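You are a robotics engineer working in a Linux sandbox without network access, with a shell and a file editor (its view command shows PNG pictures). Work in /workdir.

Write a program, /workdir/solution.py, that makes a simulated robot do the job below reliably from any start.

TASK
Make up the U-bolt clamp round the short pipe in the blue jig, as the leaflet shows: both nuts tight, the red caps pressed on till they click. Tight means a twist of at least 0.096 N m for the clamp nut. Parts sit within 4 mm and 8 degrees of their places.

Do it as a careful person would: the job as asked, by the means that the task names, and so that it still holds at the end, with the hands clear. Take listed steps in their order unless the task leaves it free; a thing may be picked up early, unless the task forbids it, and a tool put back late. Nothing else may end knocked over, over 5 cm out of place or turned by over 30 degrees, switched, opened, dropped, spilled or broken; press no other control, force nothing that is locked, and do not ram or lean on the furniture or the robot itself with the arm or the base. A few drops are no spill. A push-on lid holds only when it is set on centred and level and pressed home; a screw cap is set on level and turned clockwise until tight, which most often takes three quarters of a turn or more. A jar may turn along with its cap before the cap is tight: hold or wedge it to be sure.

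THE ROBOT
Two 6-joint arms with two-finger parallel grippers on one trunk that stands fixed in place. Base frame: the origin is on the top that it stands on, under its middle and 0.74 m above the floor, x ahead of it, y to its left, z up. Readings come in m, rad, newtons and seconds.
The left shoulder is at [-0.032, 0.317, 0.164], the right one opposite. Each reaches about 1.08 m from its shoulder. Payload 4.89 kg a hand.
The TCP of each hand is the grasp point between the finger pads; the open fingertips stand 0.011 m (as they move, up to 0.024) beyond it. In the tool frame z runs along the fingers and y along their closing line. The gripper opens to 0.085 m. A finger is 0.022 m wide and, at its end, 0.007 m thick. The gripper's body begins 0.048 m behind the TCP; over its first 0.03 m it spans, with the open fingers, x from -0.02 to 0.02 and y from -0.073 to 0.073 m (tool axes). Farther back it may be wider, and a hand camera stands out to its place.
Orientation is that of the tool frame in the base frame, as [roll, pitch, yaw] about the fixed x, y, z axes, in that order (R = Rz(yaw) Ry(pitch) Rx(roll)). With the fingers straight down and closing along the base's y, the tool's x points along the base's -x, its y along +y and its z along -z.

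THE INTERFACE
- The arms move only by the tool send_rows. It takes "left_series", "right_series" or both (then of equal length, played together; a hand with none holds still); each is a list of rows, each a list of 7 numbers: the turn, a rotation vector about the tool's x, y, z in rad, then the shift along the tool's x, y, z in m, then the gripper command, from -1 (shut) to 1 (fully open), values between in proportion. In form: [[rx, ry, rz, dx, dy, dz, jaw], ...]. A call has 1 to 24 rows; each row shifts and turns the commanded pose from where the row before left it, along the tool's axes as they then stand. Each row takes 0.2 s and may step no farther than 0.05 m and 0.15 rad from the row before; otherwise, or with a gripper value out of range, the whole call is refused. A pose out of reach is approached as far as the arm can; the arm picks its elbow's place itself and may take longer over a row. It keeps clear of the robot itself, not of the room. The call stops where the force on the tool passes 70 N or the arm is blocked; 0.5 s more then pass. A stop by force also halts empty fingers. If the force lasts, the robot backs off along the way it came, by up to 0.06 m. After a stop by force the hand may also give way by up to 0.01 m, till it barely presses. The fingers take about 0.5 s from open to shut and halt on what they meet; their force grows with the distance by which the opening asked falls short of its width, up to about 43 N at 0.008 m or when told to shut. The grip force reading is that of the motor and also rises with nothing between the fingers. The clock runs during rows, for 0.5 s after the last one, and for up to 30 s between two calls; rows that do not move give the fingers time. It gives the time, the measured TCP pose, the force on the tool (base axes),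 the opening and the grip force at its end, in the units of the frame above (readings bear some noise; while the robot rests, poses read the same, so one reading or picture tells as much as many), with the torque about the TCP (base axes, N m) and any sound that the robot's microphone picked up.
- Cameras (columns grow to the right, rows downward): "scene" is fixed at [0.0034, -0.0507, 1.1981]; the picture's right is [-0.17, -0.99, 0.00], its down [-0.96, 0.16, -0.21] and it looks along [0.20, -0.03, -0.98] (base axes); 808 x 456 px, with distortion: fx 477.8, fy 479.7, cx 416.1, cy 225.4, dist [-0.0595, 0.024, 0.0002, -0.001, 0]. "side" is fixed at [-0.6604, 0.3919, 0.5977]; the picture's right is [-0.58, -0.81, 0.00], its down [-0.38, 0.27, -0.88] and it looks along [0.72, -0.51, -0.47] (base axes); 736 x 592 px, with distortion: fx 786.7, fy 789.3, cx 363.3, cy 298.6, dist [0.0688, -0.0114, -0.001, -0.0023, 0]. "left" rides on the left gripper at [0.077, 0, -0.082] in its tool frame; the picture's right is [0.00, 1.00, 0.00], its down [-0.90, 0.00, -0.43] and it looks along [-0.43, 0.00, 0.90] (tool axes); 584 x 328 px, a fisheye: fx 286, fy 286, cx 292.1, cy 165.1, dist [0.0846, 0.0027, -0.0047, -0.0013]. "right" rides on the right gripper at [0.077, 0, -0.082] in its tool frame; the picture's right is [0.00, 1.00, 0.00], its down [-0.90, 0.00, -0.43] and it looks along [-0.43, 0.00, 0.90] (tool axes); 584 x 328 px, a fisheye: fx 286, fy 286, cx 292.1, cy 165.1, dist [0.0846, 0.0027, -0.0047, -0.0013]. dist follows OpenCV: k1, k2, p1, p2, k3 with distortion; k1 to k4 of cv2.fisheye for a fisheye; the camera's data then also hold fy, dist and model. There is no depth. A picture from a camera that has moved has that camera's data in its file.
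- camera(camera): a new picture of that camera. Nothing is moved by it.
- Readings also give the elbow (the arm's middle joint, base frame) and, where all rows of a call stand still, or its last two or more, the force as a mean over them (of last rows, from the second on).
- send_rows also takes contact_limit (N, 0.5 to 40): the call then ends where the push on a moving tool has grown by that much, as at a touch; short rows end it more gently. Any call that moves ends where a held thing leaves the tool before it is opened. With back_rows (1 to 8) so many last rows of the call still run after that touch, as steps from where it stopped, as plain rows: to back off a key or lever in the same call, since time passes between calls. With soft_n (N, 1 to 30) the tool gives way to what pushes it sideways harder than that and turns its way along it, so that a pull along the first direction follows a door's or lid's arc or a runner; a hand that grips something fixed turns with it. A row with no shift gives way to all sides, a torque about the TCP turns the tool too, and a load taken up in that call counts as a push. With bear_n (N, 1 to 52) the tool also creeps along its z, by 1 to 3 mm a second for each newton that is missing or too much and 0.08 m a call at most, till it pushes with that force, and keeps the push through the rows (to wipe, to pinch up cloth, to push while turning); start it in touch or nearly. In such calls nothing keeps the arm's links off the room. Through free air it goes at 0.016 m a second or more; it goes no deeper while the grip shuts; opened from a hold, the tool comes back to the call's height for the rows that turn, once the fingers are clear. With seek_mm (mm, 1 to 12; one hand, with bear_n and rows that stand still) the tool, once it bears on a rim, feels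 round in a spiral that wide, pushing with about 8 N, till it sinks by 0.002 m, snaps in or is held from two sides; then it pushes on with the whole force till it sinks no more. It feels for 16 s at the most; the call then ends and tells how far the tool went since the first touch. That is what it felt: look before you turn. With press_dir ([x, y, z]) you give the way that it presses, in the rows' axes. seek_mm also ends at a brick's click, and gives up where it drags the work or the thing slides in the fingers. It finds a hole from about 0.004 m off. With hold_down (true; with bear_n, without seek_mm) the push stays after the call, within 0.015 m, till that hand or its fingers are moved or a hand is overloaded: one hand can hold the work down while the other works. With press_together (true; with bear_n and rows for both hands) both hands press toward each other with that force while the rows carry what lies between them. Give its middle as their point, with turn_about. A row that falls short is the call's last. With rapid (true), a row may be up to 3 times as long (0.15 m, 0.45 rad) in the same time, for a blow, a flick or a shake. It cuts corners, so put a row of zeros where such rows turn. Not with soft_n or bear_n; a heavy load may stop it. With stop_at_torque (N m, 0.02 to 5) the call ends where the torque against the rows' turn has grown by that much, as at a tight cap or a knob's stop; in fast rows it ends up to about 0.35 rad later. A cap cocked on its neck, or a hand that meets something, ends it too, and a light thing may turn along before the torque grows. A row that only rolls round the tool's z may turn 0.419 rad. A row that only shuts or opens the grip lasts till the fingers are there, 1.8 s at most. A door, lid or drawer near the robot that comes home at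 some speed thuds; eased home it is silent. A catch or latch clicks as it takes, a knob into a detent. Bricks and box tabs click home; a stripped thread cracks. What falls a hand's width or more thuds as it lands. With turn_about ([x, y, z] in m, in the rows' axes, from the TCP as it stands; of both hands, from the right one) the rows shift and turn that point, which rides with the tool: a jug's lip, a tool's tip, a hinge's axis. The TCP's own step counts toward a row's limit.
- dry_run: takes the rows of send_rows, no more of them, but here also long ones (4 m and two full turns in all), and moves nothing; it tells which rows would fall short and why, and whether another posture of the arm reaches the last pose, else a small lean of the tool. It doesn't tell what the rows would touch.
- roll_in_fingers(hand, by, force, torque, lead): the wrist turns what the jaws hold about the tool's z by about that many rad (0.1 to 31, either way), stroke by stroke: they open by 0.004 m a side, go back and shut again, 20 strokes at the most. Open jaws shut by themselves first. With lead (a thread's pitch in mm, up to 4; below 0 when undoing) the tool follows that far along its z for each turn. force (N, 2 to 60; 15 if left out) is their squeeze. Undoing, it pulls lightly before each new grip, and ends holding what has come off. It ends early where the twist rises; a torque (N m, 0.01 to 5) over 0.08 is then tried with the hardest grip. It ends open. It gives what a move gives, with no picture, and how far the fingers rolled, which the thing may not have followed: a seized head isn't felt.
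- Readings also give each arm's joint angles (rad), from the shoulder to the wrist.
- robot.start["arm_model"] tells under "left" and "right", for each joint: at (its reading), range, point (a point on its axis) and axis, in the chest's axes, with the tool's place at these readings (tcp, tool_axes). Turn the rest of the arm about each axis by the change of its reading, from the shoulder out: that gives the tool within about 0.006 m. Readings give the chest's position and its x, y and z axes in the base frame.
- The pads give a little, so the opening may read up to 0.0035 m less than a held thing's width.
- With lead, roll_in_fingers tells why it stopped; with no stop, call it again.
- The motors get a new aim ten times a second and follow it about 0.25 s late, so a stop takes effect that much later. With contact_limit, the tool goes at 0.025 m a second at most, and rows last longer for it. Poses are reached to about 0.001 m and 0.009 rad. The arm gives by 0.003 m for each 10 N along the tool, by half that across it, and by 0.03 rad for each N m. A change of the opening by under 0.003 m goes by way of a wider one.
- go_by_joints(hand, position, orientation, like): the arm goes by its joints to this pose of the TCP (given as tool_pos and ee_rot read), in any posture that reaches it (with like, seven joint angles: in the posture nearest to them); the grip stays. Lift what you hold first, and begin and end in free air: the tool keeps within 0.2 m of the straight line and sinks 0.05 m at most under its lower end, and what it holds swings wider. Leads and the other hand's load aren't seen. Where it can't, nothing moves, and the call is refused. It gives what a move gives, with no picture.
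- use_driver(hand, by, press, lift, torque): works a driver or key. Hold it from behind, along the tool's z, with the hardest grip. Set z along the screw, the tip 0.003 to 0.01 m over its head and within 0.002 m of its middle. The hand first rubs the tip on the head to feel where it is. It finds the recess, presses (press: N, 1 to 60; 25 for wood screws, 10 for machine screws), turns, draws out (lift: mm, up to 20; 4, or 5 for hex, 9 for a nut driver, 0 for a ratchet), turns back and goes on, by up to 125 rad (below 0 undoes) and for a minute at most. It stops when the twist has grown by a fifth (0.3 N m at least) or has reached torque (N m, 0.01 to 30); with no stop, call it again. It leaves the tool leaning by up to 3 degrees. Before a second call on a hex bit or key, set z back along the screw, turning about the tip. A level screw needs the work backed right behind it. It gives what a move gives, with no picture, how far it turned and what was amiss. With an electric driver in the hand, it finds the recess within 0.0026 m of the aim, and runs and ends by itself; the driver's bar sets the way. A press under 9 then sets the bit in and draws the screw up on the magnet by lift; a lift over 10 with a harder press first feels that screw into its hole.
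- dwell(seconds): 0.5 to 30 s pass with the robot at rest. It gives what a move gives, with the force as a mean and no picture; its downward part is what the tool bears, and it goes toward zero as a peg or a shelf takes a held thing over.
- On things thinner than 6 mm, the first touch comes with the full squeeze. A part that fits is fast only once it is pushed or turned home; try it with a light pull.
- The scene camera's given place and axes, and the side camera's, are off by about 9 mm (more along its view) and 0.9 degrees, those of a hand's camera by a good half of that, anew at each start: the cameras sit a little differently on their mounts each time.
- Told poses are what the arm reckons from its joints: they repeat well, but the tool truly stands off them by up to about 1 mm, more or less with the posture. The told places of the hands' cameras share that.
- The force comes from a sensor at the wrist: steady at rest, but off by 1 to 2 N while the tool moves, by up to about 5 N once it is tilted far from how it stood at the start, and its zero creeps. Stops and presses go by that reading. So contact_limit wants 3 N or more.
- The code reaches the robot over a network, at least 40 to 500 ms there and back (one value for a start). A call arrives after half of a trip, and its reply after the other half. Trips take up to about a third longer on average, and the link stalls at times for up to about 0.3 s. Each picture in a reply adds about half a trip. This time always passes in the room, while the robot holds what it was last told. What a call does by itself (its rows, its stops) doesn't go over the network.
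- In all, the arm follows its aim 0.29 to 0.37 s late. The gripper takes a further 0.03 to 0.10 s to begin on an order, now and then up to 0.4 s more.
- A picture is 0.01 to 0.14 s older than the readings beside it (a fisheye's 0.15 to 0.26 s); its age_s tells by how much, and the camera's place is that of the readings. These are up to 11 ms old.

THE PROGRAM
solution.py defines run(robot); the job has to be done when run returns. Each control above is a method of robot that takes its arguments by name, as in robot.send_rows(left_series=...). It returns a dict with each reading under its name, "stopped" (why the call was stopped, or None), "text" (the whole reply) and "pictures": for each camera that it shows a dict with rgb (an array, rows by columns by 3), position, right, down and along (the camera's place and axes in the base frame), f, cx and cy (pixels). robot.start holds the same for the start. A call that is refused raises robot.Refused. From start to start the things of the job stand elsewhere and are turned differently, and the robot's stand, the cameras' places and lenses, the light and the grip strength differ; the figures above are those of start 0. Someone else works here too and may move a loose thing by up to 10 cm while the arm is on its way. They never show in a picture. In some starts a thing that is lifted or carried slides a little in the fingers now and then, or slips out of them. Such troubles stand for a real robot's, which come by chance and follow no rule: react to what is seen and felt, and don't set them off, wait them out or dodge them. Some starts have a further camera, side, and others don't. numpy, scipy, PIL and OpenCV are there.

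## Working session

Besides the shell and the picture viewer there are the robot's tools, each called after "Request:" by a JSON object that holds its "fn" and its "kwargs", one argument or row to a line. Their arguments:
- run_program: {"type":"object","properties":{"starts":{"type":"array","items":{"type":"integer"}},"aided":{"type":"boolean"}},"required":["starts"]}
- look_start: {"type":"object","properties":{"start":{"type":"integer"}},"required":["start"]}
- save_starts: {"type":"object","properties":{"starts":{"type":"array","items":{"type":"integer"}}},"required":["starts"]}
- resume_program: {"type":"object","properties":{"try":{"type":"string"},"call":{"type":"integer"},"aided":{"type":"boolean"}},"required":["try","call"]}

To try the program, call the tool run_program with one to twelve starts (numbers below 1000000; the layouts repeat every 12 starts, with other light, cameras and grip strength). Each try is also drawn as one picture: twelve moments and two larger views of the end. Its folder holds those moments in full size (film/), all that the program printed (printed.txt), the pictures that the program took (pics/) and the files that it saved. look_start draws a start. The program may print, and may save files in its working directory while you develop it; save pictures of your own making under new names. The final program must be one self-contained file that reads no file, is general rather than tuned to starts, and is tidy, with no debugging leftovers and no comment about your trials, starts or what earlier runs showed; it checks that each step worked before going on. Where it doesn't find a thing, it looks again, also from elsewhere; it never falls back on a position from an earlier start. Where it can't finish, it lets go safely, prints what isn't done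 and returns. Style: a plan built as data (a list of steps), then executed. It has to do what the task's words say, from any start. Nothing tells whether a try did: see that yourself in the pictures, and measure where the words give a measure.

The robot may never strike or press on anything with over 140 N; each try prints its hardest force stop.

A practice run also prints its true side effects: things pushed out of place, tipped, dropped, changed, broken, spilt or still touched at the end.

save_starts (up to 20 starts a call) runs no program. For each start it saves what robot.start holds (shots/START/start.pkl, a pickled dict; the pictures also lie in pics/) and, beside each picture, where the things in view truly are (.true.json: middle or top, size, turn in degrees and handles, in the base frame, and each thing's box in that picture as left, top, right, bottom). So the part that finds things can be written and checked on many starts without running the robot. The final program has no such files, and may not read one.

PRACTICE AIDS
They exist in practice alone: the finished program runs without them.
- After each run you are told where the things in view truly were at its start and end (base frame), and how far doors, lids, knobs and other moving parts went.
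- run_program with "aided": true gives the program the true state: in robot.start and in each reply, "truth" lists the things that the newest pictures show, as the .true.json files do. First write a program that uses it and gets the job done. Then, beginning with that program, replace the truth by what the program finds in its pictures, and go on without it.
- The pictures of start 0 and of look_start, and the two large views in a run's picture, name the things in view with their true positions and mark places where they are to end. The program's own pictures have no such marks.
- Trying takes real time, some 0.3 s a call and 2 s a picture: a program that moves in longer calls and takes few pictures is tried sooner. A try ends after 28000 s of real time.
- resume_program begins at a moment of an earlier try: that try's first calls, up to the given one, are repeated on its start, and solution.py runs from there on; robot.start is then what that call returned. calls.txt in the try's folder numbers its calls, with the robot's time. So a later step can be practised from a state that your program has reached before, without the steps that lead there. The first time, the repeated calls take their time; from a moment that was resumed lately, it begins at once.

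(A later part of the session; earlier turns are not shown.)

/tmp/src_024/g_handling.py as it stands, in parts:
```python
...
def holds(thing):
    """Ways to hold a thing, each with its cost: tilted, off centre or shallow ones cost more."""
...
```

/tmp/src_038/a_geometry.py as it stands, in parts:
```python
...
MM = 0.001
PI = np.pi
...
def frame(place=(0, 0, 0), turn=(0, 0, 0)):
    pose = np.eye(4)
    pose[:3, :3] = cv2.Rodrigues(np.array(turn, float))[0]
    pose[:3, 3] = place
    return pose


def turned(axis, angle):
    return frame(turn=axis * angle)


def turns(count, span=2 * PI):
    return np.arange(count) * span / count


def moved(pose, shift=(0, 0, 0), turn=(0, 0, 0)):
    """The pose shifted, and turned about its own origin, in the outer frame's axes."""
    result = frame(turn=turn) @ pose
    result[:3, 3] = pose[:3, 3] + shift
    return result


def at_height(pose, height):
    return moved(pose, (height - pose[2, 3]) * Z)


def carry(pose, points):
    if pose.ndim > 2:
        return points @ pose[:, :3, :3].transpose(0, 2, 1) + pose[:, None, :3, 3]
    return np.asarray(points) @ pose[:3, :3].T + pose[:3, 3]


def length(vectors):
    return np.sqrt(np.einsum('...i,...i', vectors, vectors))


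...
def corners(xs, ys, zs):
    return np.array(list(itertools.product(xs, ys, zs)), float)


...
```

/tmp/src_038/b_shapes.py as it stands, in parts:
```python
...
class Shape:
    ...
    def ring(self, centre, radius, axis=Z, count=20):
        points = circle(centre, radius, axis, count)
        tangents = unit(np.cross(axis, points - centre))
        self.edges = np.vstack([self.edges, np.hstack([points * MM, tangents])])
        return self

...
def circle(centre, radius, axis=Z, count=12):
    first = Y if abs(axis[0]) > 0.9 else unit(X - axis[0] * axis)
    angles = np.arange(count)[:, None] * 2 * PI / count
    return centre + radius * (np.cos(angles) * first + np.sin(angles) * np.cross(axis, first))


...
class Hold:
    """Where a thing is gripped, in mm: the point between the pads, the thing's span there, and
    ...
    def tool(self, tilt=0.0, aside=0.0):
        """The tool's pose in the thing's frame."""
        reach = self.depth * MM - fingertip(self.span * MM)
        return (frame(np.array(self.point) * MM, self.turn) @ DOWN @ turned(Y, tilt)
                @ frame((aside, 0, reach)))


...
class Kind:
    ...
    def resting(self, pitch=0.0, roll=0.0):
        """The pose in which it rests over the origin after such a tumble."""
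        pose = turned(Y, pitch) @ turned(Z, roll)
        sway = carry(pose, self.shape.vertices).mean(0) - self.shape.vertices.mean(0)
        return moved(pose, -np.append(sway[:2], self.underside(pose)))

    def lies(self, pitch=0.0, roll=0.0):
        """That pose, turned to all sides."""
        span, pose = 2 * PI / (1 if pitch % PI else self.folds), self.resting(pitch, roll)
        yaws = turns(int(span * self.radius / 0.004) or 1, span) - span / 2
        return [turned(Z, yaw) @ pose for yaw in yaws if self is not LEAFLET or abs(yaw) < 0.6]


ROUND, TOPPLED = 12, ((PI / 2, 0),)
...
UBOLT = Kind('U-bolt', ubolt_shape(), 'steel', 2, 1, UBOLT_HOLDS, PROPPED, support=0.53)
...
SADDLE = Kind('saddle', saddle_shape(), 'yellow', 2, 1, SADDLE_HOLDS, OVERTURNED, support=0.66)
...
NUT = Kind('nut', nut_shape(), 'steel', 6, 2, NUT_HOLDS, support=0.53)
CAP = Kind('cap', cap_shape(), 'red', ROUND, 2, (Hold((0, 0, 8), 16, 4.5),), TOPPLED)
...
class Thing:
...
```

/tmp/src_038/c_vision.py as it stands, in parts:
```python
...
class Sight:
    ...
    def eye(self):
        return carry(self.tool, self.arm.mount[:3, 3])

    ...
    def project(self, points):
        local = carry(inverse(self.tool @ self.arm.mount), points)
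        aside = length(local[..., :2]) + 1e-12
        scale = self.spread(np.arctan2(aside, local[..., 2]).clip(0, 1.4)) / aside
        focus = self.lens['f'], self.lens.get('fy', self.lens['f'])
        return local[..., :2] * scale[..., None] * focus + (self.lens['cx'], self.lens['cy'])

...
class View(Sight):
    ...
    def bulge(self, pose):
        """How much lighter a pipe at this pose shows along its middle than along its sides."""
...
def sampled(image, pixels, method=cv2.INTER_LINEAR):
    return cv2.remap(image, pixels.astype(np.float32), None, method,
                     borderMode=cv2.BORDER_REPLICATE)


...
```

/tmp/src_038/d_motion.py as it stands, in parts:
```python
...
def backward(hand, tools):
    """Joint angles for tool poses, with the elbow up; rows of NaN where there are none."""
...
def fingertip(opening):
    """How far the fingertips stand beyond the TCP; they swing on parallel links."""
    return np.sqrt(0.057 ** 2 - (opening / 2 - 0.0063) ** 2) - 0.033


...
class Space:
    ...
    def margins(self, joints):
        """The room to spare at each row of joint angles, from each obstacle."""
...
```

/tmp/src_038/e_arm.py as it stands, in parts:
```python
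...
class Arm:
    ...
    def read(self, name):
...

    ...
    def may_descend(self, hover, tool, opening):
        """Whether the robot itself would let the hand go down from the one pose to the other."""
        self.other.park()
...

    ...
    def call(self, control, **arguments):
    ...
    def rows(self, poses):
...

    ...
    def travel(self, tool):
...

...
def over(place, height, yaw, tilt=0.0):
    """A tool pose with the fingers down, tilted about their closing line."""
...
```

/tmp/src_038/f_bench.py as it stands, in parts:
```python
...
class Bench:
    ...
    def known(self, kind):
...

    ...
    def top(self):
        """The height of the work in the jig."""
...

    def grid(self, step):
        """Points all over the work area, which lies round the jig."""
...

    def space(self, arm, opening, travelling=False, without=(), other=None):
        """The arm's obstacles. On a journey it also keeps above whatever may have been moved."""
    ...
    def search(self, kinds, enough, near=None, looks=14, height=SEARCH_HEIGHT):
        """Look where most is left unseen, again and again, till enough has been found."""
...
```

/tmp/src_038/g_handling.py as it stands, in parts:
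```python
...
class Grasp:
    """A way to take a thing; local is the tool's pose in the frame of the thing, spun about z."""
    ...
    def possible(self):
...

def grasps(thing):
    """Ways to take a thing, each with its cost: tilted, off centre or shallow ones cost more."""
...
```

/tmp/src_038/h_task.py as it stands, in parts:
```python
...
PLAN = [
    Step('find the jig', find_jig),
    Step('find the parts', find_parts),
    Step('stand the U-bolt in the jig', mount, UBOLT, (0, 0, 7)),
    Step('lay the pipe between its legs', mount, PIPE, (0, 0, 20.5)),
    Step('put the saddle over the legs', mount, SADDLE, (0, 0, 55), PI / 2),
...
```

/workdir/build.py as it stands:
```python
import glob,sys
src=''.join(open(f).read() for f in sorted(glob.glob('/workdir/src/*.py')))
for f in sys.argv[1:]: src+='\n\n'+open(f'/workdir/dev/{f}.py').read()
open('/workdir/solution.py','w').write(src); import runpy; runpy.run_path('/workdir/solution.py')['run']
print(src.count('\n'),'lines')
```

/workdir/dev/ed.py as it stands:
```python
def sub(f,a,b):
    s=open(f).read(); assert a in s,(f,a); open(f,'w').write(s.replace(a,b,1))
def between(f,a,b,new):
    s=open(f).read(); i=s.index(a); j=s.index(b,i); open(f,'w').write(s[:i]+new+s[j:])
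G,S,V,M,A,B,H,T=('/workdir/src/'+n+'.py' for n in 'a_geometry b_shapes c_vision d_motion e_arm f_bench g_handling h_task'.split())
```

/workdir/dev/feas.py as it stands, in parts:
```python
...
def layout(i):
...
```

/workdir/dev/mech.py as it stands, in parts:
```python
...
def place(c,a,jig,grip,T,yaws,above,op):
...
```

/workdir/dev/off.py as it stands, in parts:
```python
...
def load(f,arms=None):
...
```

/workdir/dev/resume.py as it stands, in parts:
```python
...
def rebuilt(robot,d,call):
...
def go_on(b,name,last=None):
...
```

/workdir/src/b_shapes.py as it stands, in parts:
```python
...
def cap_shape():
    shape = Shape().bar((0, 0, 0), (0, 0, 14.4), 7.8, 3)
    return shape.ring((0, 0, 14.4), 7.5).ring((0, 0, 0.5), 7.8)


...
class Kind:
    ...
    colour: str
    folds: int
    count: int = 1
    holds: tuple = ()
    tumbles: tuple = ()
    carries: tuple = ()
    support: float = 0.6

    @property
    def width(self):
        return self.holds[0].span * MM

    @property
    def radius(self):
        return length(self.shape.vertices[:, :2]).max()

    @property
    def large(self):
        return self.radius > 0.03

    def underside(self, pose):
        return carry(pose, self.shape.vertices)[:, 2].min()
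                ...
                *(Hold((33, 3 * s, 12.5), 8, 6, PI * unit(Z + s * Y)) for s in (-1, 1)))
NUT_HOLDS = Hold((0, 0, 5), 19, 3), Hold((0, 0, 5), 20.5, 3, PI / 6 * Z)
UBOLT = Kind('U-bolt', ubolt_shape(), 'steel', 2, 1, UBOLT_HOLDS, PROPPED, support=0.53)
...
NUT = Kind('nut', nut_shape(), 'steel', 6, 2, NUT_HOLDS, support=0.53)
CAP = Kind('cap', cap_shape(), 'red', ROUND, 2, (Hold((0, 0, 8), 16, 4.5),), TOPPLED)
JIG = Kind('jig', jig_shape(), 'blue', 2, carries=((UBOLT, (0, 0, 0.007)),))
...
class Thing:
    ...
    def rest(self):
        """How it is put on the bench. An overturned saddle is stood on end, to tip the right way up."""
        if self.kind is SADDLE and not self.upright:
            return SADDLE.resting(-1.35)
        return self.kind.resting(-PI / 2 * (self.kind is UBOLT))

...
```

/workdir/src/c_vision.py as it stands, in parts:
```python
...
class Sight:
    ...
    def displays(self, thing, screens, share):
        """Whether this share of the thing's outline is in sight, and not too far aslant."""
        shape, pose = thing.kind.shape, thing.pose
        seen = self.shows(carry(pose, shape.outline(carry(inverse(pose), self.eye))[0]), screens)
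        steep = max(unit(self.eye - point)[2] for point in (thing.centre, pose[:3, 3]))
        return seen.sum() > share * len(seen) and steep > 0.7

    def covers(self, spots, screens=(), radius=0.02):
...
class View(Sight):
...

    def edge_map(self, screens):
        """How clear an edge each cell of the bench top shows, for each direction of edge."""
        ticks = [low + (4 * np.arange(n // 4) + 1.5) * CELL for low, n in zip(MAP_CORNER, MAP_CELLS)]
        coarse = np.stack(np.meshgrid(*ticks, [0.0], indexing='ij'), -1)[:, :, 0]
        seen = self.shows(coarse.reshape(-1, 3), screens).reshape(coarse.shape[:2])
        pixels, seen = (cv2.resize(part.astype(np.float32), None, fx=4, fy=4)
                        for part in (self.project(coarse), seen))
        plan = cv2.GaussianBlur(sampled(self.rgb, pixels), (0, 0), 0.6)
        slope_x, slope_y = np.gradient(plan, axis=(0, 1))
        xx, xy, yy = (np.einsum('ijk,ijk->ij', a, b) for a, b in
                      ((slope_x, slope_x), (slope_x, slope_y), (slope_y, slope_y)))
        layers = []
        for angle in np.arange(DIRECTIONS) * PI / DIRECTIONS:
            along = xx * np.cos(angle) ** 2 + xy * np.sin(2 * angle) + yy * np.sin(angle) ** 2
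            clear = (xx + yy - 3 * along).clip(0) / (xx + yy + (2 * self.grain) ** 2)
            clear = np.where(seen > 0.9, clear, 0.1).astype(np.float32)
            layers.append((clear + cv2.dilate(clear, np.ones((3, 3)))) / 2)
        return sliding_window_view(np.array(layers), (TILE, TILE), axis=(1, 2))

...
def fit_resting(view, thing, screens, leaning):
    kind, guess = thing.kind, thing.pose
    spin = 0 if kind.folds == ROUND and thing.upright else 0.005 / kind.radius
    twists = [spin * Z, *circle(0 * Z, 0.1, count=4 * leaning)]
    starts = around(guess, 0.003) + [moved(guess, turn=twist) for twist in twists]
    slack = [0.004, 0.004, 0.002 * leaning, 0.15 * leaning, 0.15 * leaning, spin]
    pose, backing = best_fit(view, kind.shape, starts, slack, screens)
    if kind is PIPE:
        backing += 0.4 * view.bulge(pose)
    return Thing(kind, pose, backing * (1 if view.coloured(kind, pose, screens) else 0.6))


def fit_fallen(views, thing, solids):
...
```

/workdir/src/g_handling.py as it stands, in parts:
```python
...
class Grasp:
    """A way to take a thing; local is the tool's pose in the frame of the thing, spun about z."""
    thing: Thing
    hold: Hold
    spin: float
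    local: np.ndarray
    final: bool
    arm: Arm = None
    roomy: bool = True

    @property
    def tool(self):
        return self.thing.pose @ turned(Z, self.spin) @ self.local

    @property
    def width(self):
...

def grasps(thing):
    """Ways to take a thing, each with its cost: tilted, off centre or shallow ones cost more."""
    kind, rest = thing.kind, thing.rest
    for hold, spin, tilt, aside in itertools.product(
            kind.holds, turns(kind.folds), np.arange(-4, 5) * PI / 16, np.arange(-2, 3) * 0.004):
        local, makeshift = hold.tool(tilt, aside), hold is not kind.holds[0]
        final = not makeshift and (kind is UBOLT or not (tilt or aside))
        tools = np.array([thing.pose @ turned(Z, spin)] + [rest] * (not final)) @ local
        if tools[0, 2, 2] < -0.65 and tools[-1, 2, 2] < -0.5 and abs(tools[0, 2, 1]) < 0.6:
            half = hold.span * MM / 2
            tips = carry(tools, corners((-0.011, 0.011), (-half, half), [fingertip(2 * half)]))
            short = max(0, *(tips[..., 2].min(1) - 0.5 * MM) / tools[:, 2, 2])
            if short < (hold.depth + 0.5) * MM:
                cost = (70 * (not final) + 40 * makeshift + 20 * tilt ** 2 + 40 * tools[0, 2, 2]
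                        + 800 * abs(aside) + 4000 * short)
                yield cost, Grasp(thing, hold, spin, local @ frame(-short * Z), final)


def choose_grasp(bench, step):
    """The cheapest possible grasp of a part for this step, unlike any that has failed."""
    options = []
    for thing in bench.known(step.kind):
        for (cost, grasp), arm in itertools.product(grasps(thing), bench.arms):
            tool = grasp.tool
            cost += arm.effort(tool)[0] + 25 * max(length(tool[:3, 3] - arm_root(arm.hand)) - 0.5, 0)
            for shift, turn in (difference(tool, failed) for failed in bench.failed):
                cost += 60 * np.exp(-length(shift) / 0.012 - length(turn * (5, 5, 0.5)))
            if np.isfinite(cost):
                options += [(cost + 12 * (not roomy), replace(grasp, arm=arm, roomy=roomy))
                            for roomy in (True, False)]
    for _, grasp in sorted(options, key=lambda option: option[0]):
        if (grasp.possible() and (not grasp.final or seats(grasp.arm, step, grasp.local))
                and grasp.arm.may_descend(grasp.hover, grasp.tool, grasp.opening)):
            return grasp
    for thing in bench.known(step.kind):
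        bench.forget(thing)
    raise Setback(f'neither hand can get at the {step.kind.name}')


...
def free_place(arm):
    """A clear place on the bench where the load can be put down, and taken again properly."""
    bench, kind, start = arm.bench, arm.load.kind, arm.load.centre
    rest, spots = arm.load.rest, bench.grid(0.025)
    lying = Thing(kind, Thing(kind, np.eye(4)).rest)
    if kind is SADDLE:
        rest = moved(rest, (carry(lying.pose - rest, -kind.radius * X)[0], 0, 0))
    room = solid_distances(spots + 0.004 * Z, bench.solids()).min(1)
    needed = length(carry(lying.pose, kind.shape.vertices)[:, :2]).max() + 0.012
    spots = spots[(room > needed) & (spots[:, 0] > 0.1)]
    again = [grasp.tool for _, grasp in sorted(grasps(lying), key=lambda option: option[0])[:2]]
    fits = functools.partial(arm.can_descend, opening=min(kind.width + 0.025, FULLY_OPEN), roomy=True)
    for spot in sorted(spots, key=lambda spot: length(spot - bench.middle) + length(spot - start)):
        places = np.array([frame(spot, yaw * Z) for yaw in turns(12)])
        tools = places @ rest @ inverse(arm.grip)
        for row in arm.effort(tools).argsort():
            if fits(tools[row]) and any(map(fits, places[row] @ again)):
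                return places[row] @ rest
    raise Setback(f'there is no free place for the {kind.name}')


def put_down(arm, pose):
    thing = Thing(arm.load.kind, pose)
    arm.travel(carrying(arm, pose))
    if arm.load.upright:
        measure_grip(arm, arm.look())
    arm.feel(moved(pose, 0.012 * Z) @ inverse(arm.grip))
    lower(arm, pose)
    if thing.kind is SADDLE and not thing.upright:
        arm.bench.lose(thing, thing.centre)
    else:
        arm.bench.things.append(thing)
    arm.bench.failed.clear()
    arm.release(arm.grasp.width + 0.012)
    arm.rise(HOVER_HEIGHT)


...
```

View /tmp/m.png

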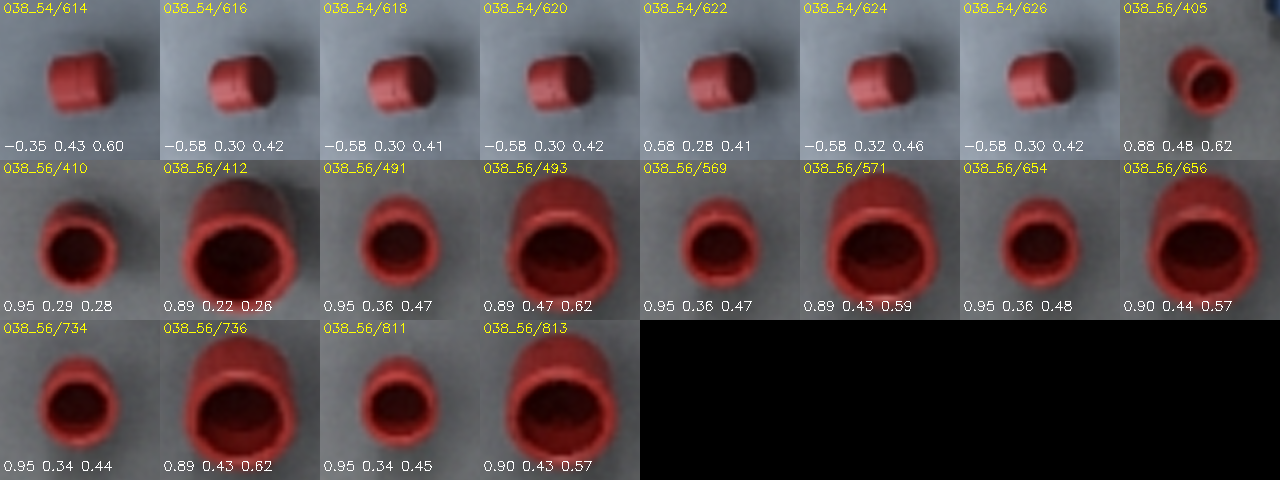

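```bash
cd /workdir && python - <<'E'
exec(open('dev/ed.py').read())
sub(S,"return shape.ring((0, 0, 14.4), 7.5).ring((0, 0, 0.5), 7.8)","return shape.ring((0, 0, 14.4), 7.5).ring((0, 0, 0.5), 7.8).ring((0, 0, -0.1), 6.1)")
sub(S,"NUT_HOLDS = ","""CAP_HOLDS = (Hold((0, 0, 8), 16, 4.5), Hold((0, 0, 7), 16, 4.5, PI * Y),
             Hold((0, 0, 7), 16, 4.5, PI / 2 * Y), Hold((0, 0, 7), 15, 4.5, PI / 2 * X))
NUT_HOLDS = """)
sub(S,"(Hold((0, 0, 8), 16, 4.5),), TOPPLED)","CAP_HOLDS, TOPPLED + ((PI, 0),))")
between(S,'''        """How it is put on the bench. An''','''    @property
    def loads''','''        """How it is put on the bench, to be taken upright or a quarter turn nearer to that.

        An overturned saddle is stood on end, so that it tips the right way up.
        """
        if self.kind is SADDLE and not self.upright:
            return SADDLE.resting(-1.35)
        return self.kind.resting(-PI / 2 * (self.kind is UBOLT or self.pose[2, 2] < -0.9))

''')
sub(V,"""        return seen.sum() > share * len(seen) and steep > 0.7
""","""        close_up = not thing.kind.large and length(self.eye - thing.centre) < 0.19
        return seen.sum() > share * len(seen) and steep > (0.53 if close_up else 0.7)
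""")
sub(V,"    def edge_map(self, screens):",'''    def gapes(self, top):
        """Whether a standing cap shows its dark mouth at its top."""
        middle, rim = sampled(self.rgb, self.project([circle(top, 0.0025), circle(top, 0.007)]))
        return np.median(middle[:, 0]) < 0.72 * np.percentile(rim[:, 0], 80)

    def edge_map(self, screens):''')
sub(V,"""        backing += 0.4 * view.bulge(pose)
""","""        backing += 0.4 * view.bulge(pose)
    if kind is CAP and abs(pose[2, 2]) > 0.9:
        backing *= view.gapes(Thing(kind, pose).centre + 0.007 * Z) != thing.upright
""")
between(H,'''    """A way to take a thing; local''','''    arm: Arm = None''','''    """A way to take a thing.

    local is the tool's pose in the frame of the thing, once that is spun about its z. Unless the
    grasp is final, the thing is put down again in the pose rest, at some better place.
    """
    thing: Thing
    hold: Hold
    spin: float
    local: np.ndarray
    rest: np.ndarray
    final: bool
''')
between(H,"def grasps(thing):","def choose_grasp",'''def grasps(thing):
    """Ways to take a thing, each with its cost: tilted, off centre or shallow ones cost more.

    The dearest are those that only move a tumbled thing as it lies.
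    """
    kind, better = thing.kind, thing.rest
    for hold, spin, tilt, aside, as_it_lies in itertools.product(
            kind.holds, turns(kind.folds), np.arange(-4, 5) * PI / 16, np.arange(-2, 3) * 0.004,
            {False, not (thing.upright or thing.fallen)}):
        local, makeshift = hold.tool(tilt, aside), hold is not kind.holds[0]
        final = not makeshift and (kind is UBOLT or not (tilt or aside))
        pose = thing.pose @ turned(Z, spin)
        rest = moved(pose, -thing.centre * (1, 1, 0)) if as_it_lies else better
        tools = np.array([pose] + [rest] * (not final)) @ local
        if tools[0, 2, 2] < -0.65 and tools[-1, 2, 2] < -0.5 and abs(tools[0, 2, 1]) < 0.6:
            half = hold.span * MM / 2
            tips = carry(tools, corners((-0.011, 0.011), (-half, half), [fingertip(2 * half)]))
            short = max(0, *(tips[..., 2].min(1) - 0.5 * MM) / tools[:, 2, 2])
            if short < (hold.depth + 0.5) * MM:
                cost = (70 * (not final) + 40 * makeshift + 80 * as_it_lies + 20 * tilt ** 2
                        + 40 * tools[0, 2, 2] + 800 * abs(aside) + 4000 * short)
                yield cost, Grasp(thing, hold, spin, local @ frame(-short * Z), rest, final)


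''')
sub(H,"""    rest, spots = arm.load.rest, bench.grid(0.025)
    lying = Thing(kind, Thing(kind, np.eye(4)).rest)
    if kind is SADDLE:
        rest = moved(""","""    rest, spots = arm.grasp.rest, bench.grid(0.025)
    lying = Thing(kind, rest)
    if lying.tipping:
        lying.pose = kind.resting()
        rest = moved(""")
sub(H,"    if thing.kind is SADDLE and not thing.upright:\n        arm.bench.lose","    if thing.tipping:\n        arm.bench.lose")
sub(S,"""    @property
    def rest(self):""","""    @property
    def tipping(self):
        return self.kind is SADDLE and abs(self.pose[2, 0]) > 0.9

    @property
    def rest(self):""")
E
cat > dev/case.py <<'E'
def run(robot):
    b=rebuilt(robot,'038_start54',225); st=[s for s in PLAN if s.name=='put on the right nut'][0]
    arm=b.arms[1]; thing=b.known(NUT)[0]; print(thing.centre); n=0; ok=[]
    for c,g in sorted(grasps(thing),key=lambda o:o[0]):
        for roomy in (True,False):
            h=replace(g,arm=arm,roomy=roomy)
            if h.possible():
                n+=1; r=arm.may_descend(h.hover,h.tool,h.opening)
                if r: ok.append(f'{n}:{c:.0f}{"R" if roomy else "t"}{h.tool[:2,2].round(2)}')
                break
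    print(n,len(ok),' '.join(ok))
E
python build.py harness resume
```

```text
1956 lines
```

Request:
{"fn": "resume_program", "kwargs": {
  "try": "038_start54",
  "call": 225,
  "aided": true
}}

```text
start 54: the program ran to its end; ended at 393 s after 38 calls; force stops 0; side effects: none; picture: runs/039_start54/film.png
truly, at the start (base frame, m): u-bolt middle [0.285, 0.073, 0.051], turned -91.0 degrees; short pipe middle [0.097, 0.16, 0.021], turned -114.0 degrees; saddle middle [0.303, -0.123, 0.008], turned -147.0 degrees; clamp washer middle [0.272, -0.242, 0.027], turned -71.0 degrees; clamp washer middle [0.289, -0.295, 0.027], turned -71.0 degrees; clamp nut middle [0.101, -0.229, 0.005], turned -173.0 degrees; red thread cap middle [0.138, -0.32, 0.008], turned -48.0 degrees; clamp nut middle [-0.019, -0.347, 0.005], turned 139.0 degrees; red thread cap middle [0.087, -0.16, 0.008], turned 76.0 degrees; rack post middle [0.261, -0.736, 0.128], turned -90.0 degrees; rack post middle [0.261, -0.664, 0.128], turned -90.0 degrees; leaflet middle [0.483, -0.113, 0.133], turned -97.0 degrees; post holder middle [0.265, -0.7, 0.015], turned -90.0 degrees; yellow sign middle [0.151, -0.74, 0.03], turned -90.0 degrees; black holder middle [0.286, 0.073, 0.026], turned -91.0 degrees; bin rail middle [0.115, -0.74, 0.033], turned -90.0 degrees
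truly, at the end (base frame, m): u-bolt middle [0.19, -0.079, 0.051], turned -90.0 degrees; short pipe middle [0.189, -0.079, 0.042], turned -90.0 degrees; saddle middle [0.19, -0.079, 0.063], turned -90.0 degrees; clamp washer middle [0.189, -0.051, 0.072], turned -120.0 degrees; clamp washer middle [0.189, -0.107, 0.074], turned -29.0 degrees; clamp nut middle [0.189, -0.051, 0.09], turned -149.0 degrees; red thread cap middle [0.138, -0.32, 0.008], turned -48.0 degrees; clamp nut middle [-0.019, -0.347, 0.005], turned 139.0 degrees; red thread cap middle [0.087, -0.16, 0.008], turned 76.0 degrees; black holder middle [0.286, 0.073, 0.026], turned -91.0 degrees; leaflet middle [0.483, -0.113, 0.133], turned -97.0 degrees; washer board middle [0.28, -0.268, 0.015], turned -71.0 degrees; pipe rest middle [0.2, 0.24, 0.01], turned -90.0 degrees
[-0.0192 -0.3465  0.0051]
18 0
```

```bash
cd /workdir && cat > /tmp/nf.py <<'E'
import sys; sys.argv=sys.argv[:1]
exec(open('/workdir/dev/feas.py').read())
b=layout(6); arm=b.arms[1]
thing=min(b.known(NUT),key=lambda t:t.pose[0,3]); print(thing.centre)
names=['mastfoot','pole','bar1','bar2','up','cam','o.foot','o.sh','o.up','o.el','o.fore','o.w1','o.w2','o.w3','own0','own1','own2','room0','room1','room2','room3','leaf']
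for c,g in sorted(grasps(thing),key=lambda o:o[0]):
    g=replace(g,arm=arm,roomy=False); J=backward('left',[moved(g.tool,r*Z) for r in np.linspace(0,.125,6)])
    if np.isnan(J).any(): continue
    m=b.space(arm,g.opening,without=[thing]).margins(J).min(0)
    if m.min()>-.012 and abs(g.local[0,3]-g.hold.tool(np.arctan2(g.local[0,2],-g.local[2,2]))[0,3])<.009:
        print(f'{c:.0f}',g.tool[:3,2].round(2),'x',g.tool[:2,0].round(2),g.possible(),{(names[i] if i<len(names) else i):round(m[i]*1000) for i in np.flatnonzero(m<.03)})
E
OMP_NUM_THREADS=1 python /tmp/nf.py | awk '!s[$2 $3 $4 $5 $6 $7 $8 $9]++' | cut -c1-150; grep DRY runs/039_start54/log.txt | cut -c50-200 | head -20
```

```text
[-0.019 -0.347  0.005]
34 [ 0.06 -0.18 -0.98] x [-0.32  0.93] False {'up': 22, 'o.foot': -3, 'o.sh': 13, np.int64(57): 5}
34 [ 0.19 -0.04 -0.98] x [-0.96  0.19] False {'pole': 18, 'up': 15, 'o.foot': -6, 'o.sh': -3, np.int64(57): 5}
36 [ 0.  0. -1.] x [-0.33  0.95] False {'pole': 17, 'up': 13, 'o.foot': -9, 'o.sh': 0, np.int64(57): 6}
36 [ 0.  0. -1.] x [-0.98  0.19] False {'pole': 13, 'up': 11, 'o.foot': -11, 'o.sh': -11, np.int64(57): 6}
40 [ 0.06 -0.18 -0.98] x [-0.32  0.93] True {'up': 24, 'o.foot': 1, 'o.sh': 17, np.int64(57): 5}
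43 [ 0.12 -0.36 -0.92] x [-0.3   0.87] False {'up': 27, 'o.foot': -6, 'o.sh': 14, np.int64(57): 6}
43 [ 0.38 -0.07 -0.92] x [-0.91  0.18] False {'pole': 22, 'up': 20, 'o.foot': -6, 'o.sh': 2, np.int64(57): 6}
47 [ 0.19 -0.04 -0.98] x [-0.96  0.19] True {'pole': 20, 'up': 16, 'o.foot': 2, 'o.sh': 4, np.int64(57): 5}
47 [ 0.12 -0.36 -0.92] x [-0.3   0.87] True {'o.foot': 2, 'o.sh': 22, np.int64(57): 5}
47 [ 0.38 -0.07 -0.92] x [-0.91  0.18] True {'pole': 23, 'up': 22, 'o.foot': 1, 'o.sh': 9, np.int64(57): 5}
50 [ 0.18 -0.53 -0.83] x [ 0.27 -0.79] False {'up': 26, 'o.foot': -4, 'o.sh': 0, np.int64(57): 6}
50 [ 0.55 -0.11 -0.83] x [ 0.82 -0.16] False {'pole': 2, 'up': 24, 'o.foot': -5, 'o.sh': 1, 'room0': 25, np.int64(57): 6}
50 [ 0.18 -0.53 -0.83] x [-0.27  0.79] False {'up': 26, 'o.foot': -4, 'o.sh': 15, np.int64(57): 6}
50 [ 0.55 -0.11 -0.83] x [-0.82  0.16] False {'pole': 2, 'up': 24, 'o.foot': -5, 'o.sh': 11, 'room0': 25, np.int64(57): 6}
56 [ 0.18 -0.53 -0.83] x [-0.27  0.79] True {'up': 28, 'o.foot': 0, 'o.sh': 19, np.int64(57): 5}
60 [ 0.23 -0.67 -0.71] x [ 0.23 -0.67] False {'pole': 19, 'bar2': 16, 'up': 18, 'o.foot': -2, 'o.sh': 17, np.int64(57): 6}
60 [ 0.23 -0.67 -0.71] x [-0.23  0.67] False {'pole': 19, 'bar2': 16, 'up': 18, 'o.foot': -2, 'o.sh': 17, np.int64(57): 6}
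73 [ 0.  0. -1.] x [-0.75  0.66] False {'pole': 13, 'up': 11, 'o.foot': -10, 'o.sh': -4, np.int64(57): 6}
74 [ 0.15 -0.13 -0.98] x [-0.74  0.64] True {'pole': 28, 'up': 19, 'o.foot': 8, 'o.sh': 19, np.int64(57): 5}
83 [ 0.29 -0.25 -0.92] x [-0.7   0.61] True {'up': 25, 'o.foot': 2, 'o.sh': 18, np.int64(57): 6}
90 [-0.11 -0.55 -0.83] x [-0.16 -0.82] False {'up': 25, 'o.foot': -12, 'o.sh': 4, np.int64(57): 6}
90 [ 0.42 -0.36 -0.83] x [ 0.63 -0.55] False {'pole': 10, 'o.foot': -2, 'o.sh': -1, np.int64(57): 6}
90 [-0.11 -0.55 -0.83] x [0.16 0.82] False {'up': 25, 'o.foot': -12, 'o.sh': 4, np.int64(57): 6}
90 [ 0.42 -0.36 -0.83] x [-0.63  0.55] True {'pole': 10, 'o.foot': 3, 'o.sh': 19, np.int64(57): 6}
100 [-0.13 -0.69 -0.71] x [-0.13 -0.69] False {'mastfoot': 19, 'pole': 19, 'bar2': 10, 'up': 17, 'o.foot': -6, 'o.sh': 12, np.int64(24): 27, np.int64(
100 [-0.13 -0.69 -0.71] x [0.13 0.69] False {'mastfoot': 19, 'pole': 19, 'bar2': 10, 'up': 17, 'o.foot': -6, 'o.sh': 12, np.int64(24): 27, np.int64(26
; no clear posture reaches the last pose from here; it does with the tool turned by [-0.244, -0.454, 0.07] rad about the base axes)
 no clear posture reaches the last pose from here; it does with the tool turned by [-0.122, -0.227, 0.035] rad about the base axes)
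 no clear posture reaches the last pose from here; it does with the tool turned by [-0.244, 0.052, -0.052] rad about the base axes)
ad; no clear posture reaches the last pose from here; it does with the tool turned by [0.07, -0.227, 0.105] rad about the base axes)
; no clear posture reaches the last pose from here; it does with the tool turned by [-0.244, 0.052, -0.105] rad about the base axes)
rad; no clear posture reaches the last pose from here; it does with the tool turned by [0.07, -0.209, 0.14] rad about the base axes)
rad; no clear posture reaches the last pose from here; it does with the tool turned by [0.07, -0.209, 0.14] rad about the base axes)
rad; no clear posture reaches the last pose from here; it does with the tool turned by [0.0, -0.262, 0.035] rad about the base axes)
rad; no clear posture reaches the last pose from here; it does with the tool turned by [0.0, -0.262, 0.035] rad about the base axes)
t: row 21 (row 21: the arm would meet the other arm; short by 0.114 m and 0.0 rad; no clear posture reaches the last pose from here)
rt: row 20 (row 20: the arm would meet the other arm; short by 0.09 m and 0.0 rad; another posture of the arm reaches the last pose)
row 15 (row 15: the arm would meet the robot's body; short by 0.076 m and 0.0 rad; another posture of the arm reaches the last pose)
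row 20 (row 20: the arm would meet the robot's body; short by 0.076 m and 0.0 rad; another posture of the arm reaches the last pose)
t: row 17 (row 17: the arm would meet the other arm; short by 0.063 m and 0.0 rad; another posture of the arm reaches the last pose)
row 18 (row 18: the arm would meet the robot's body; short by 0.072 m and 0.0 rad; another posture of the arm reaches the last pose)
row 21 (row 21: the arm would meet the robot's body; short by 0.073 m and 0.0 rad; another posture of the arm reaches the last pose)
row 15 (row 15: the arm would meet the robot's body; short by 0.071 m and 0.0 rad; another posture of the arm reaches the last pose)
row 17 (row 17: the arm would meet the robot's body; short by 0.071 m and 0.0 rad; another posture of the arm reaches the last pose)
```

```bash
cd /workdir && cat > dev/case.py <<'E'
import re
def run(robot):
    b=rebuilt(robot,'038_start54',225)
    arm=b.arms[1]; c=b.known(NUT)[0].centre
    arm.opening=.03; arm.travel(over((0,-.29),.2,2.4,0))
    for yaw in (105,135,165,-45):
        for tilt in (.2,.4,.6,.8):
            out=[]
            for aside in (0,.004,.008,.014,.02,.03):
                s=1 if yaw>0 else -1
                T=frame(c*(1,1,0),np.radians(yaw)*Z)@NUT_HOLDS[0].tool(-s*tilt,s*aside)
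                t=arm.call('dry_run',**arm.rows([at_height(T,.2),at_height(T,.15),T]))['text']
                m=re.search(r"row (\d+): the arm would (.*?); short by ([\d.]+)",t)
                out.append('ok' if 'fall short' not in t else f'{m[1]}{m[2][-4:]}{m[3]}' if m else t[-60:])
            print(yaw,tilt,T[:3,2].round(2),out)
    print(t)
E
python build.py harness resume; grep -v "keep\|scan" runs/038_start54/log.txt | sed -n '/^#41[0-9]/,/^#44[0-9]/p' | tail -22 | cut -c1-220
```

```text
1956 lines
#419 DRY may_follow<may_descend<choose_grasp .089 m and 0.0 rad; no clear posture reaches the last pose from here; it does with the tool turned by [-0.122, -0.227, 0.035] rad about the base axes)
#420 jaws<may_descend<choose_grasp l 568.3 cpu75 [-124.6  154.6  694.9] F [0.3, 0.4, -0.7] op 0.0275 0.0  
#421 DRY may_follow<may_descend<choose_grasp .089 m and 0.0 rad; no clear posture reaches the last pose from here; it does with the tool turned by [-0.244, 0.052, -0.052] rad about the base axes)
#422 jaws<may_descend<choose_grasp l 569.8 cpu75 [-124.6  154.6  694.9] F [0.3, 0.2, -1.2] op 0.0275 0.0  
#423 DRY may_follow<may_descend<choose_grasp  0.075 m and 0.0 rad; no clear posture reaches the last pose from here; it does with the tool turned by [0.07, -0.244, 0.052] rad about the base axes)
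#424 jaws<may_descend<choose_grasp l 570.9 cpu75 [-124.5  154.6  694.9] F [0.1, -0.3, -1.1] op 0.0275 0.0  
#425 DRY may_follow<may_descend<choose_grasp .073 m and 0.0 rad; no clear posture reaches the last pose from here; it does with the tool turned by [-0.244, 0.052, -0.052] rad about the base axes)
#426 jaws<may_descend<choose_grasp r 572.6 cpu76 [-219.8 -306.5  699.6] F [0.4, 0.4, -0.2] op 0.0378 0.0  
#427 DRY may_follow<may_descend<choose_grasp would fall short: row 12 (row 12: the arm would meet the robot's body; short by 0.069 m and 0.0 rad; another posture of the arm reaches the last pose)
#428 jaws<may_descend<choose_grasp l 574.4 cpu76 [-124.5  154.6  694.8] F [0.8, -0.4, -0.9] op 0.0285 0.1  
#429 DRY may_follow<may_descend<choose_grasp would fall short: row 20 (row 20: the arm would meet the robot's body; short by 0.076 m and 0.0 rad; another posture of the arm reaches the last pose)
#430 jaws<may_descend<choose_grasp l 575.7 cpu76 [-124.5  154.6  694.8] F [0.6, -0.2, -0.6] op 0.0378 0.1  
GRASP nut left (0, 0, 5) relay roomy [ -26. -340.   27.] [ 0.28 -0.26 -0.92]
#433 follow<travel<pick_up l 581.6 cpu76 [ 154.2 -170.5  546.8] F [0.7, 0.6, 0.1] op 0.0378 0.1  
#434 follow<travel<pick_up l 585.5 cpu76 [ -27.1 -339.4  148.7] F [0.0, 0.5, -2.0] op 0.0378 0.0  
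#435 look pick_up<pick_up<fetch
#436 feel<pick_up<pick_up l 590.7 cpu76 [ -25.7 -339.7   71. ] F [-0.6, 0.4, -1.6] op 0.0378 0.1  
#437 look pick_up<pick_up<fetch
#438 feel<pick_up<pick_up l 592.0 cpu76 [ -26.2 -338.8   71.4] F [-1.0, -0.7, -1.2] op 0.0378 0.1  
    AIM [ -26.1 -339.4   66.8]
#439 glide<settle<settle l 593.2 cpu76 [ -26.2 -338.9   66.2] F [-0.4, -0.2, -1.9] op 0.0378 0.1  
#440 glide<settle<settle l 594.3 cpu76 [ -25.6 -339.2   66.8] F [-0.2, 0.2, -2.4] op 0.0378 0.0  
```

Request:
{"fn": "resume_program", "kwargs": {
  "try": "038_start54",
  "call": 225
}}

```text
start 54: the program ran to its end; ended at 380 s after 100 calls; force stops 0; side effects: none; picture: runs/040_start54/film.png
truly, at the start (base frame, m): u-bolt middle [0.285, 0.073, 0.051], turned -91.0 degrees; short pipe middle [0.097, 0.16, 0.021], turned -114.0 degrees; saddle middle [0.303, -0.123, 0.008], turned -147.0 degrees; clamp washer middle [0.272, -0.242, 0.027], turned -71.0 degrees; clamp washer middle [0.289, -0.295, 0.027], turned -71.0 degrees; clamp nut middle [0.101, -0.229, 0.005], turned -173.0 degrees; red thread cap middle [0.138, -0.32, 0.008], turned -48.0 degrees; clamp nut middle [-0.019, -0.347, 0.005], turned 139.0 degrees; red thread cap middle [0.087, -0.16, 0.008], turned 76.0 degrees; rack post middle [0.261, -0.736, 0.128], turned -90.0 degrees; rack post middle [0.261, -0.664, 0.128], turned -90.0 degrees; leaflet middle [0.483, -0.113, 0.133], turned -97.0 degrees; post holder middle [0.265, -0.7, 0.015], turned -90.0 degrees; yellow sign middle [0.151, -0.74, 0.03], turned -90.0 degrees; black holder middle [0.286, 0.073, 0.026], turned -91.0 degrees; bin rail middle [0.115, -0.74, 0.033], turned -90.0 degrees
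truly, at the end (base frame, m): u-bolt middle [0.19, -0.079, 0.051], turned -90.0 degrees; short pipe middle [0.189, -0.079, 0.042], turned -90.0 degrees; saddle middle [0.19, -0.079, 0.063], turned -90.0 degrees; clamp washer middle [0.189, -0.051, 0.072], turned -120.0 degrees; clamp washer middle [0.189, -0.107, 0.074], turned -29.0 degrees; clamp nut middle [0.189, -0.051, 0.09], turned -149.0 degrees; red thread cap middle [0.138, -0.32, 0.008], turned -48.0 degrees; clamp nut middle [-0.019, -0.347, 0.005], turned 139.0 degrees; red thread cap middle [0.087, -0.16, 0.008], turned 76.0 degrees; washer board middle [0.28, -0.268, 0.015], turned -71.0 degrees
dy0.072', 'ok', 'ok', 'ok', 'ok', 'ok']
135 0.6 [ 0.4  -0.4  -0.83] ['3body0.069', 'ok', 'ok', 'ok', 'ok', 'ok']
135 0.8 [ 0.51 -0.51 -0.7 ] ['3body0.092', '3body0.11', '3body0.125', '2body0.008', '2body0.025', '2body0.047']
165 0.2 [ 0.19 -0.05 -0.98] ['3 arm0.097', '3 arm0.091', '3 arm0.081', 'ok', 'ok', 'ok']
165 0.4 [ 0.38 -0.1  -0.92] ['3body0.072', 'ok', 'ok', 'ok', 'ok', 'ok']
165 0.6 [ 0.55 -0.15 -0.83] ['3body0.071', 'ok', 'ok', '3body0.018', '3body0.049', '3body0.098']
165 0.8 [ 0.69 -0.19 -0.7 ] ['2body0.05', '2body0.048', '2body0.05', '1body0.005', '1body0.006', '1body0.008']
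-45 0.2 [ 0.14 -0.14 -0.98] ['ool turned by [-0.367, -0.367, 0.0] rad about the base axes)', 'ool turned by [-0.367, -0.367, 0.0] rad about the base axes)', 'ool turned by [-0.367, -0.367, 0.0] rad about the base axes)', 'ool turned by [-0.192, -0.192, 0.0] rad about the base axes)', 'ool turned by [-0.192, -0.192, 0.0] rad about the base axes)', 'tool turned by [0.0, -0.262, 0.035] rad about the base axes)']
-45 0.4 [ 0.28 -0.28 -0.92] ['ol turned by [-0.017, -0.244, 0.07] rad about the base axes)', 'ol turned by [-0.017, -0.244, 0.07] rad about the base axes)', 'ol turned by [-0.017, -0.244, 0.07] rad about the base axes)', 'ol turned by [-0.017, -0.244, 0.07] rad about the base axes)', '0.803 rad; another posture of the arm reaches the last pose)', '0.803 rad; another posture of the arm reaches the last pose)']
-45 0.6 [ 0.4  -0.4  -0.83] ['0.768 rad; another posture of the arm reaches the last pose)', '0.768 rad; another posture of the arm reaches the last pose)', '0.768 rad; another posture of the arm reaches the last pose)', '0.785 rad; another posture of the arm reaches the last pose)', '0.785 rad; another posture of the arm reaches the last pose)', '0.785 rad; another posture of the arm reaches the last pose)']
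-45 0.8 [ 0.51 -0.51 -0.7 ] ['l turned by [-0.227, -0.035, -0.14] rad about the base axes)', 'l turned by [-0.227, -0.035, -0.14] rad about the base axes)', 'l turned by [-0.227, -0.035, -0.14] rad about the base axes)', 'l turned by [-0.227, -0.035, -0.14] rad about the base axes)', 'l turned by [-0.122, 0.122, -0.192] rad about the base axes)', 'l turned by [-0.122, 0.122, -0.192] rad about the base axes)']
left hand would fall short: row 1, 2, 3 (row 1: joint 6 at its end (1 is at the shoulder); short by 0.014 m and 0.75 rad; no clear posture reaches the last pose from here; it does with the tool turned by [-0.122, 0.122, -0.192] rad about the base axes)
```

```bash
cd /workdir && python - <<'E'
exec(open('dev/ed.py').read())
sub(S,"NUT_HOLDS = Hold((0, 0, 5), 19, 3), Hold((0, 0, 5), 20.5, 3, PI / 6 * Z)","""NUT_HOLDS = (Hold((0, 0, 5), 19, 3), Hold((0, 0, 7.5), 19, 5.5),
             Hold((0, 0, 7), 20.5, 5, PI / 6 * Z))""")
E
cat > dev/case.py <<'E'
def run(robot):
    b=rebuilt(robot,'038_start54',225)
    arm=b.arms[1]; thing=b.known(NUT)[0]; n=0; ok=[]
    for c,g in sorted(grasps(thing),key=lambda o:o[0]):
        for roomy in (True,False):
            h=replace(g,arm=arm,roomy=roomy)
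            if h.possible():
                n+=1; r=arm.may_descend(h.hover,h.tool,h.opening)
                if r: ok.append(f'{n}:{c:.0f}{"R" if roomy else "t"}{h.tool[:2,2].round(2)}')
                break
    print(n,len(ok),' '.join(ok))
    go_on(b,'put on the right nut')
E
python build.py harness resume
```

```text
1957 lines
```

Request:
{"fn": "resume_program", "kwargs": {
  "try": "038_start54",
  "call": 225,
  "aided": true
}}

```text
start 54: the program ran to its end; ended at 1324 s after 519 calls; force stops 0; side effects: none; picture: runs/041_start54/film.png
truly, at the start (base frame, m): u-bolt middle [0.285, 0.073, 0.051], turned -91.0 degrees; short pipe middle [0.097, 0.16, 0.021], turned -114.0 degrees; saddle middle [0.303, -0.123, 0.008], turned -147.0 degrees; clamp washer middle [0.272, -0.242, 0.027], turned -71.0 degrees; clamp washer middle [0.289, -0.295, 0.027], turned -71.0 degrees; clamp nut middle [0.101, -0.229, 0.005], turned -173.0 degrees; red thread cap middle [0.138, -0.32, 0.008], turned -48.0 degrees; clamp nut middle [-0.019, -0.347, 0.005], turned 139.0 degrees; red thread cap middle [0.087, -0.16, 0.008], turned 76.0 degrees; rack post middle [0.261, -0.736, 0.128], turned -90.0 degrees; rack post middle [0.261, -0.664, 0.128], turned -90.0 degrees; leaflet middle [0.483, -0.113, 0.133], turned -97.0 degrees; post holder middle [0.265, -0.7, 0.015], turned -90.0 degrees; yellow sign middle [0.151, -0.74, 0.03], turned -90.0 degrees; black holder middle [0.286, 0.073, 0.026], turned -91.0 degrees; bin rail middle [0.115, -0.74, 0.033], turned -90.0 degrees
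truly, at the end (base frame, m): u-bolt middle [0.19, -0.08, 0.051], turned -90.0 degrees; short pipe middle [0.189, -0.08, 0.042], turned -88.0 degrees; saddle middle [0.19, -0.081, 0.063], turned -89.0 degrees; clamp washer middle [0.189, -0.053, 0.074], turned -124.0 degrees; clamp washer middle [0.19, -0.109, 0.072], turned -35.0 degrees; clamp nut middle [0.19, -0.053, 0.08], turned -149.0 degrees; red thread cap middle [0.19, -0.109, 0.094], turned -93.0 degrees; clamp nut middle [0.19, -0.109, 0.08], turned -30.0 degrees; red thread cap middle [0.19, -0.053, 0.095], turned 91.0 degrees
32 2 25:96R[ 0.28 -0.26] 31:106t[ 0.37 -0.08]
put on the right nut: the fingers did not close squarely on the nut
put on the right nut: neither hand can get at the nut
put on the right nut: the left arm fell short
```

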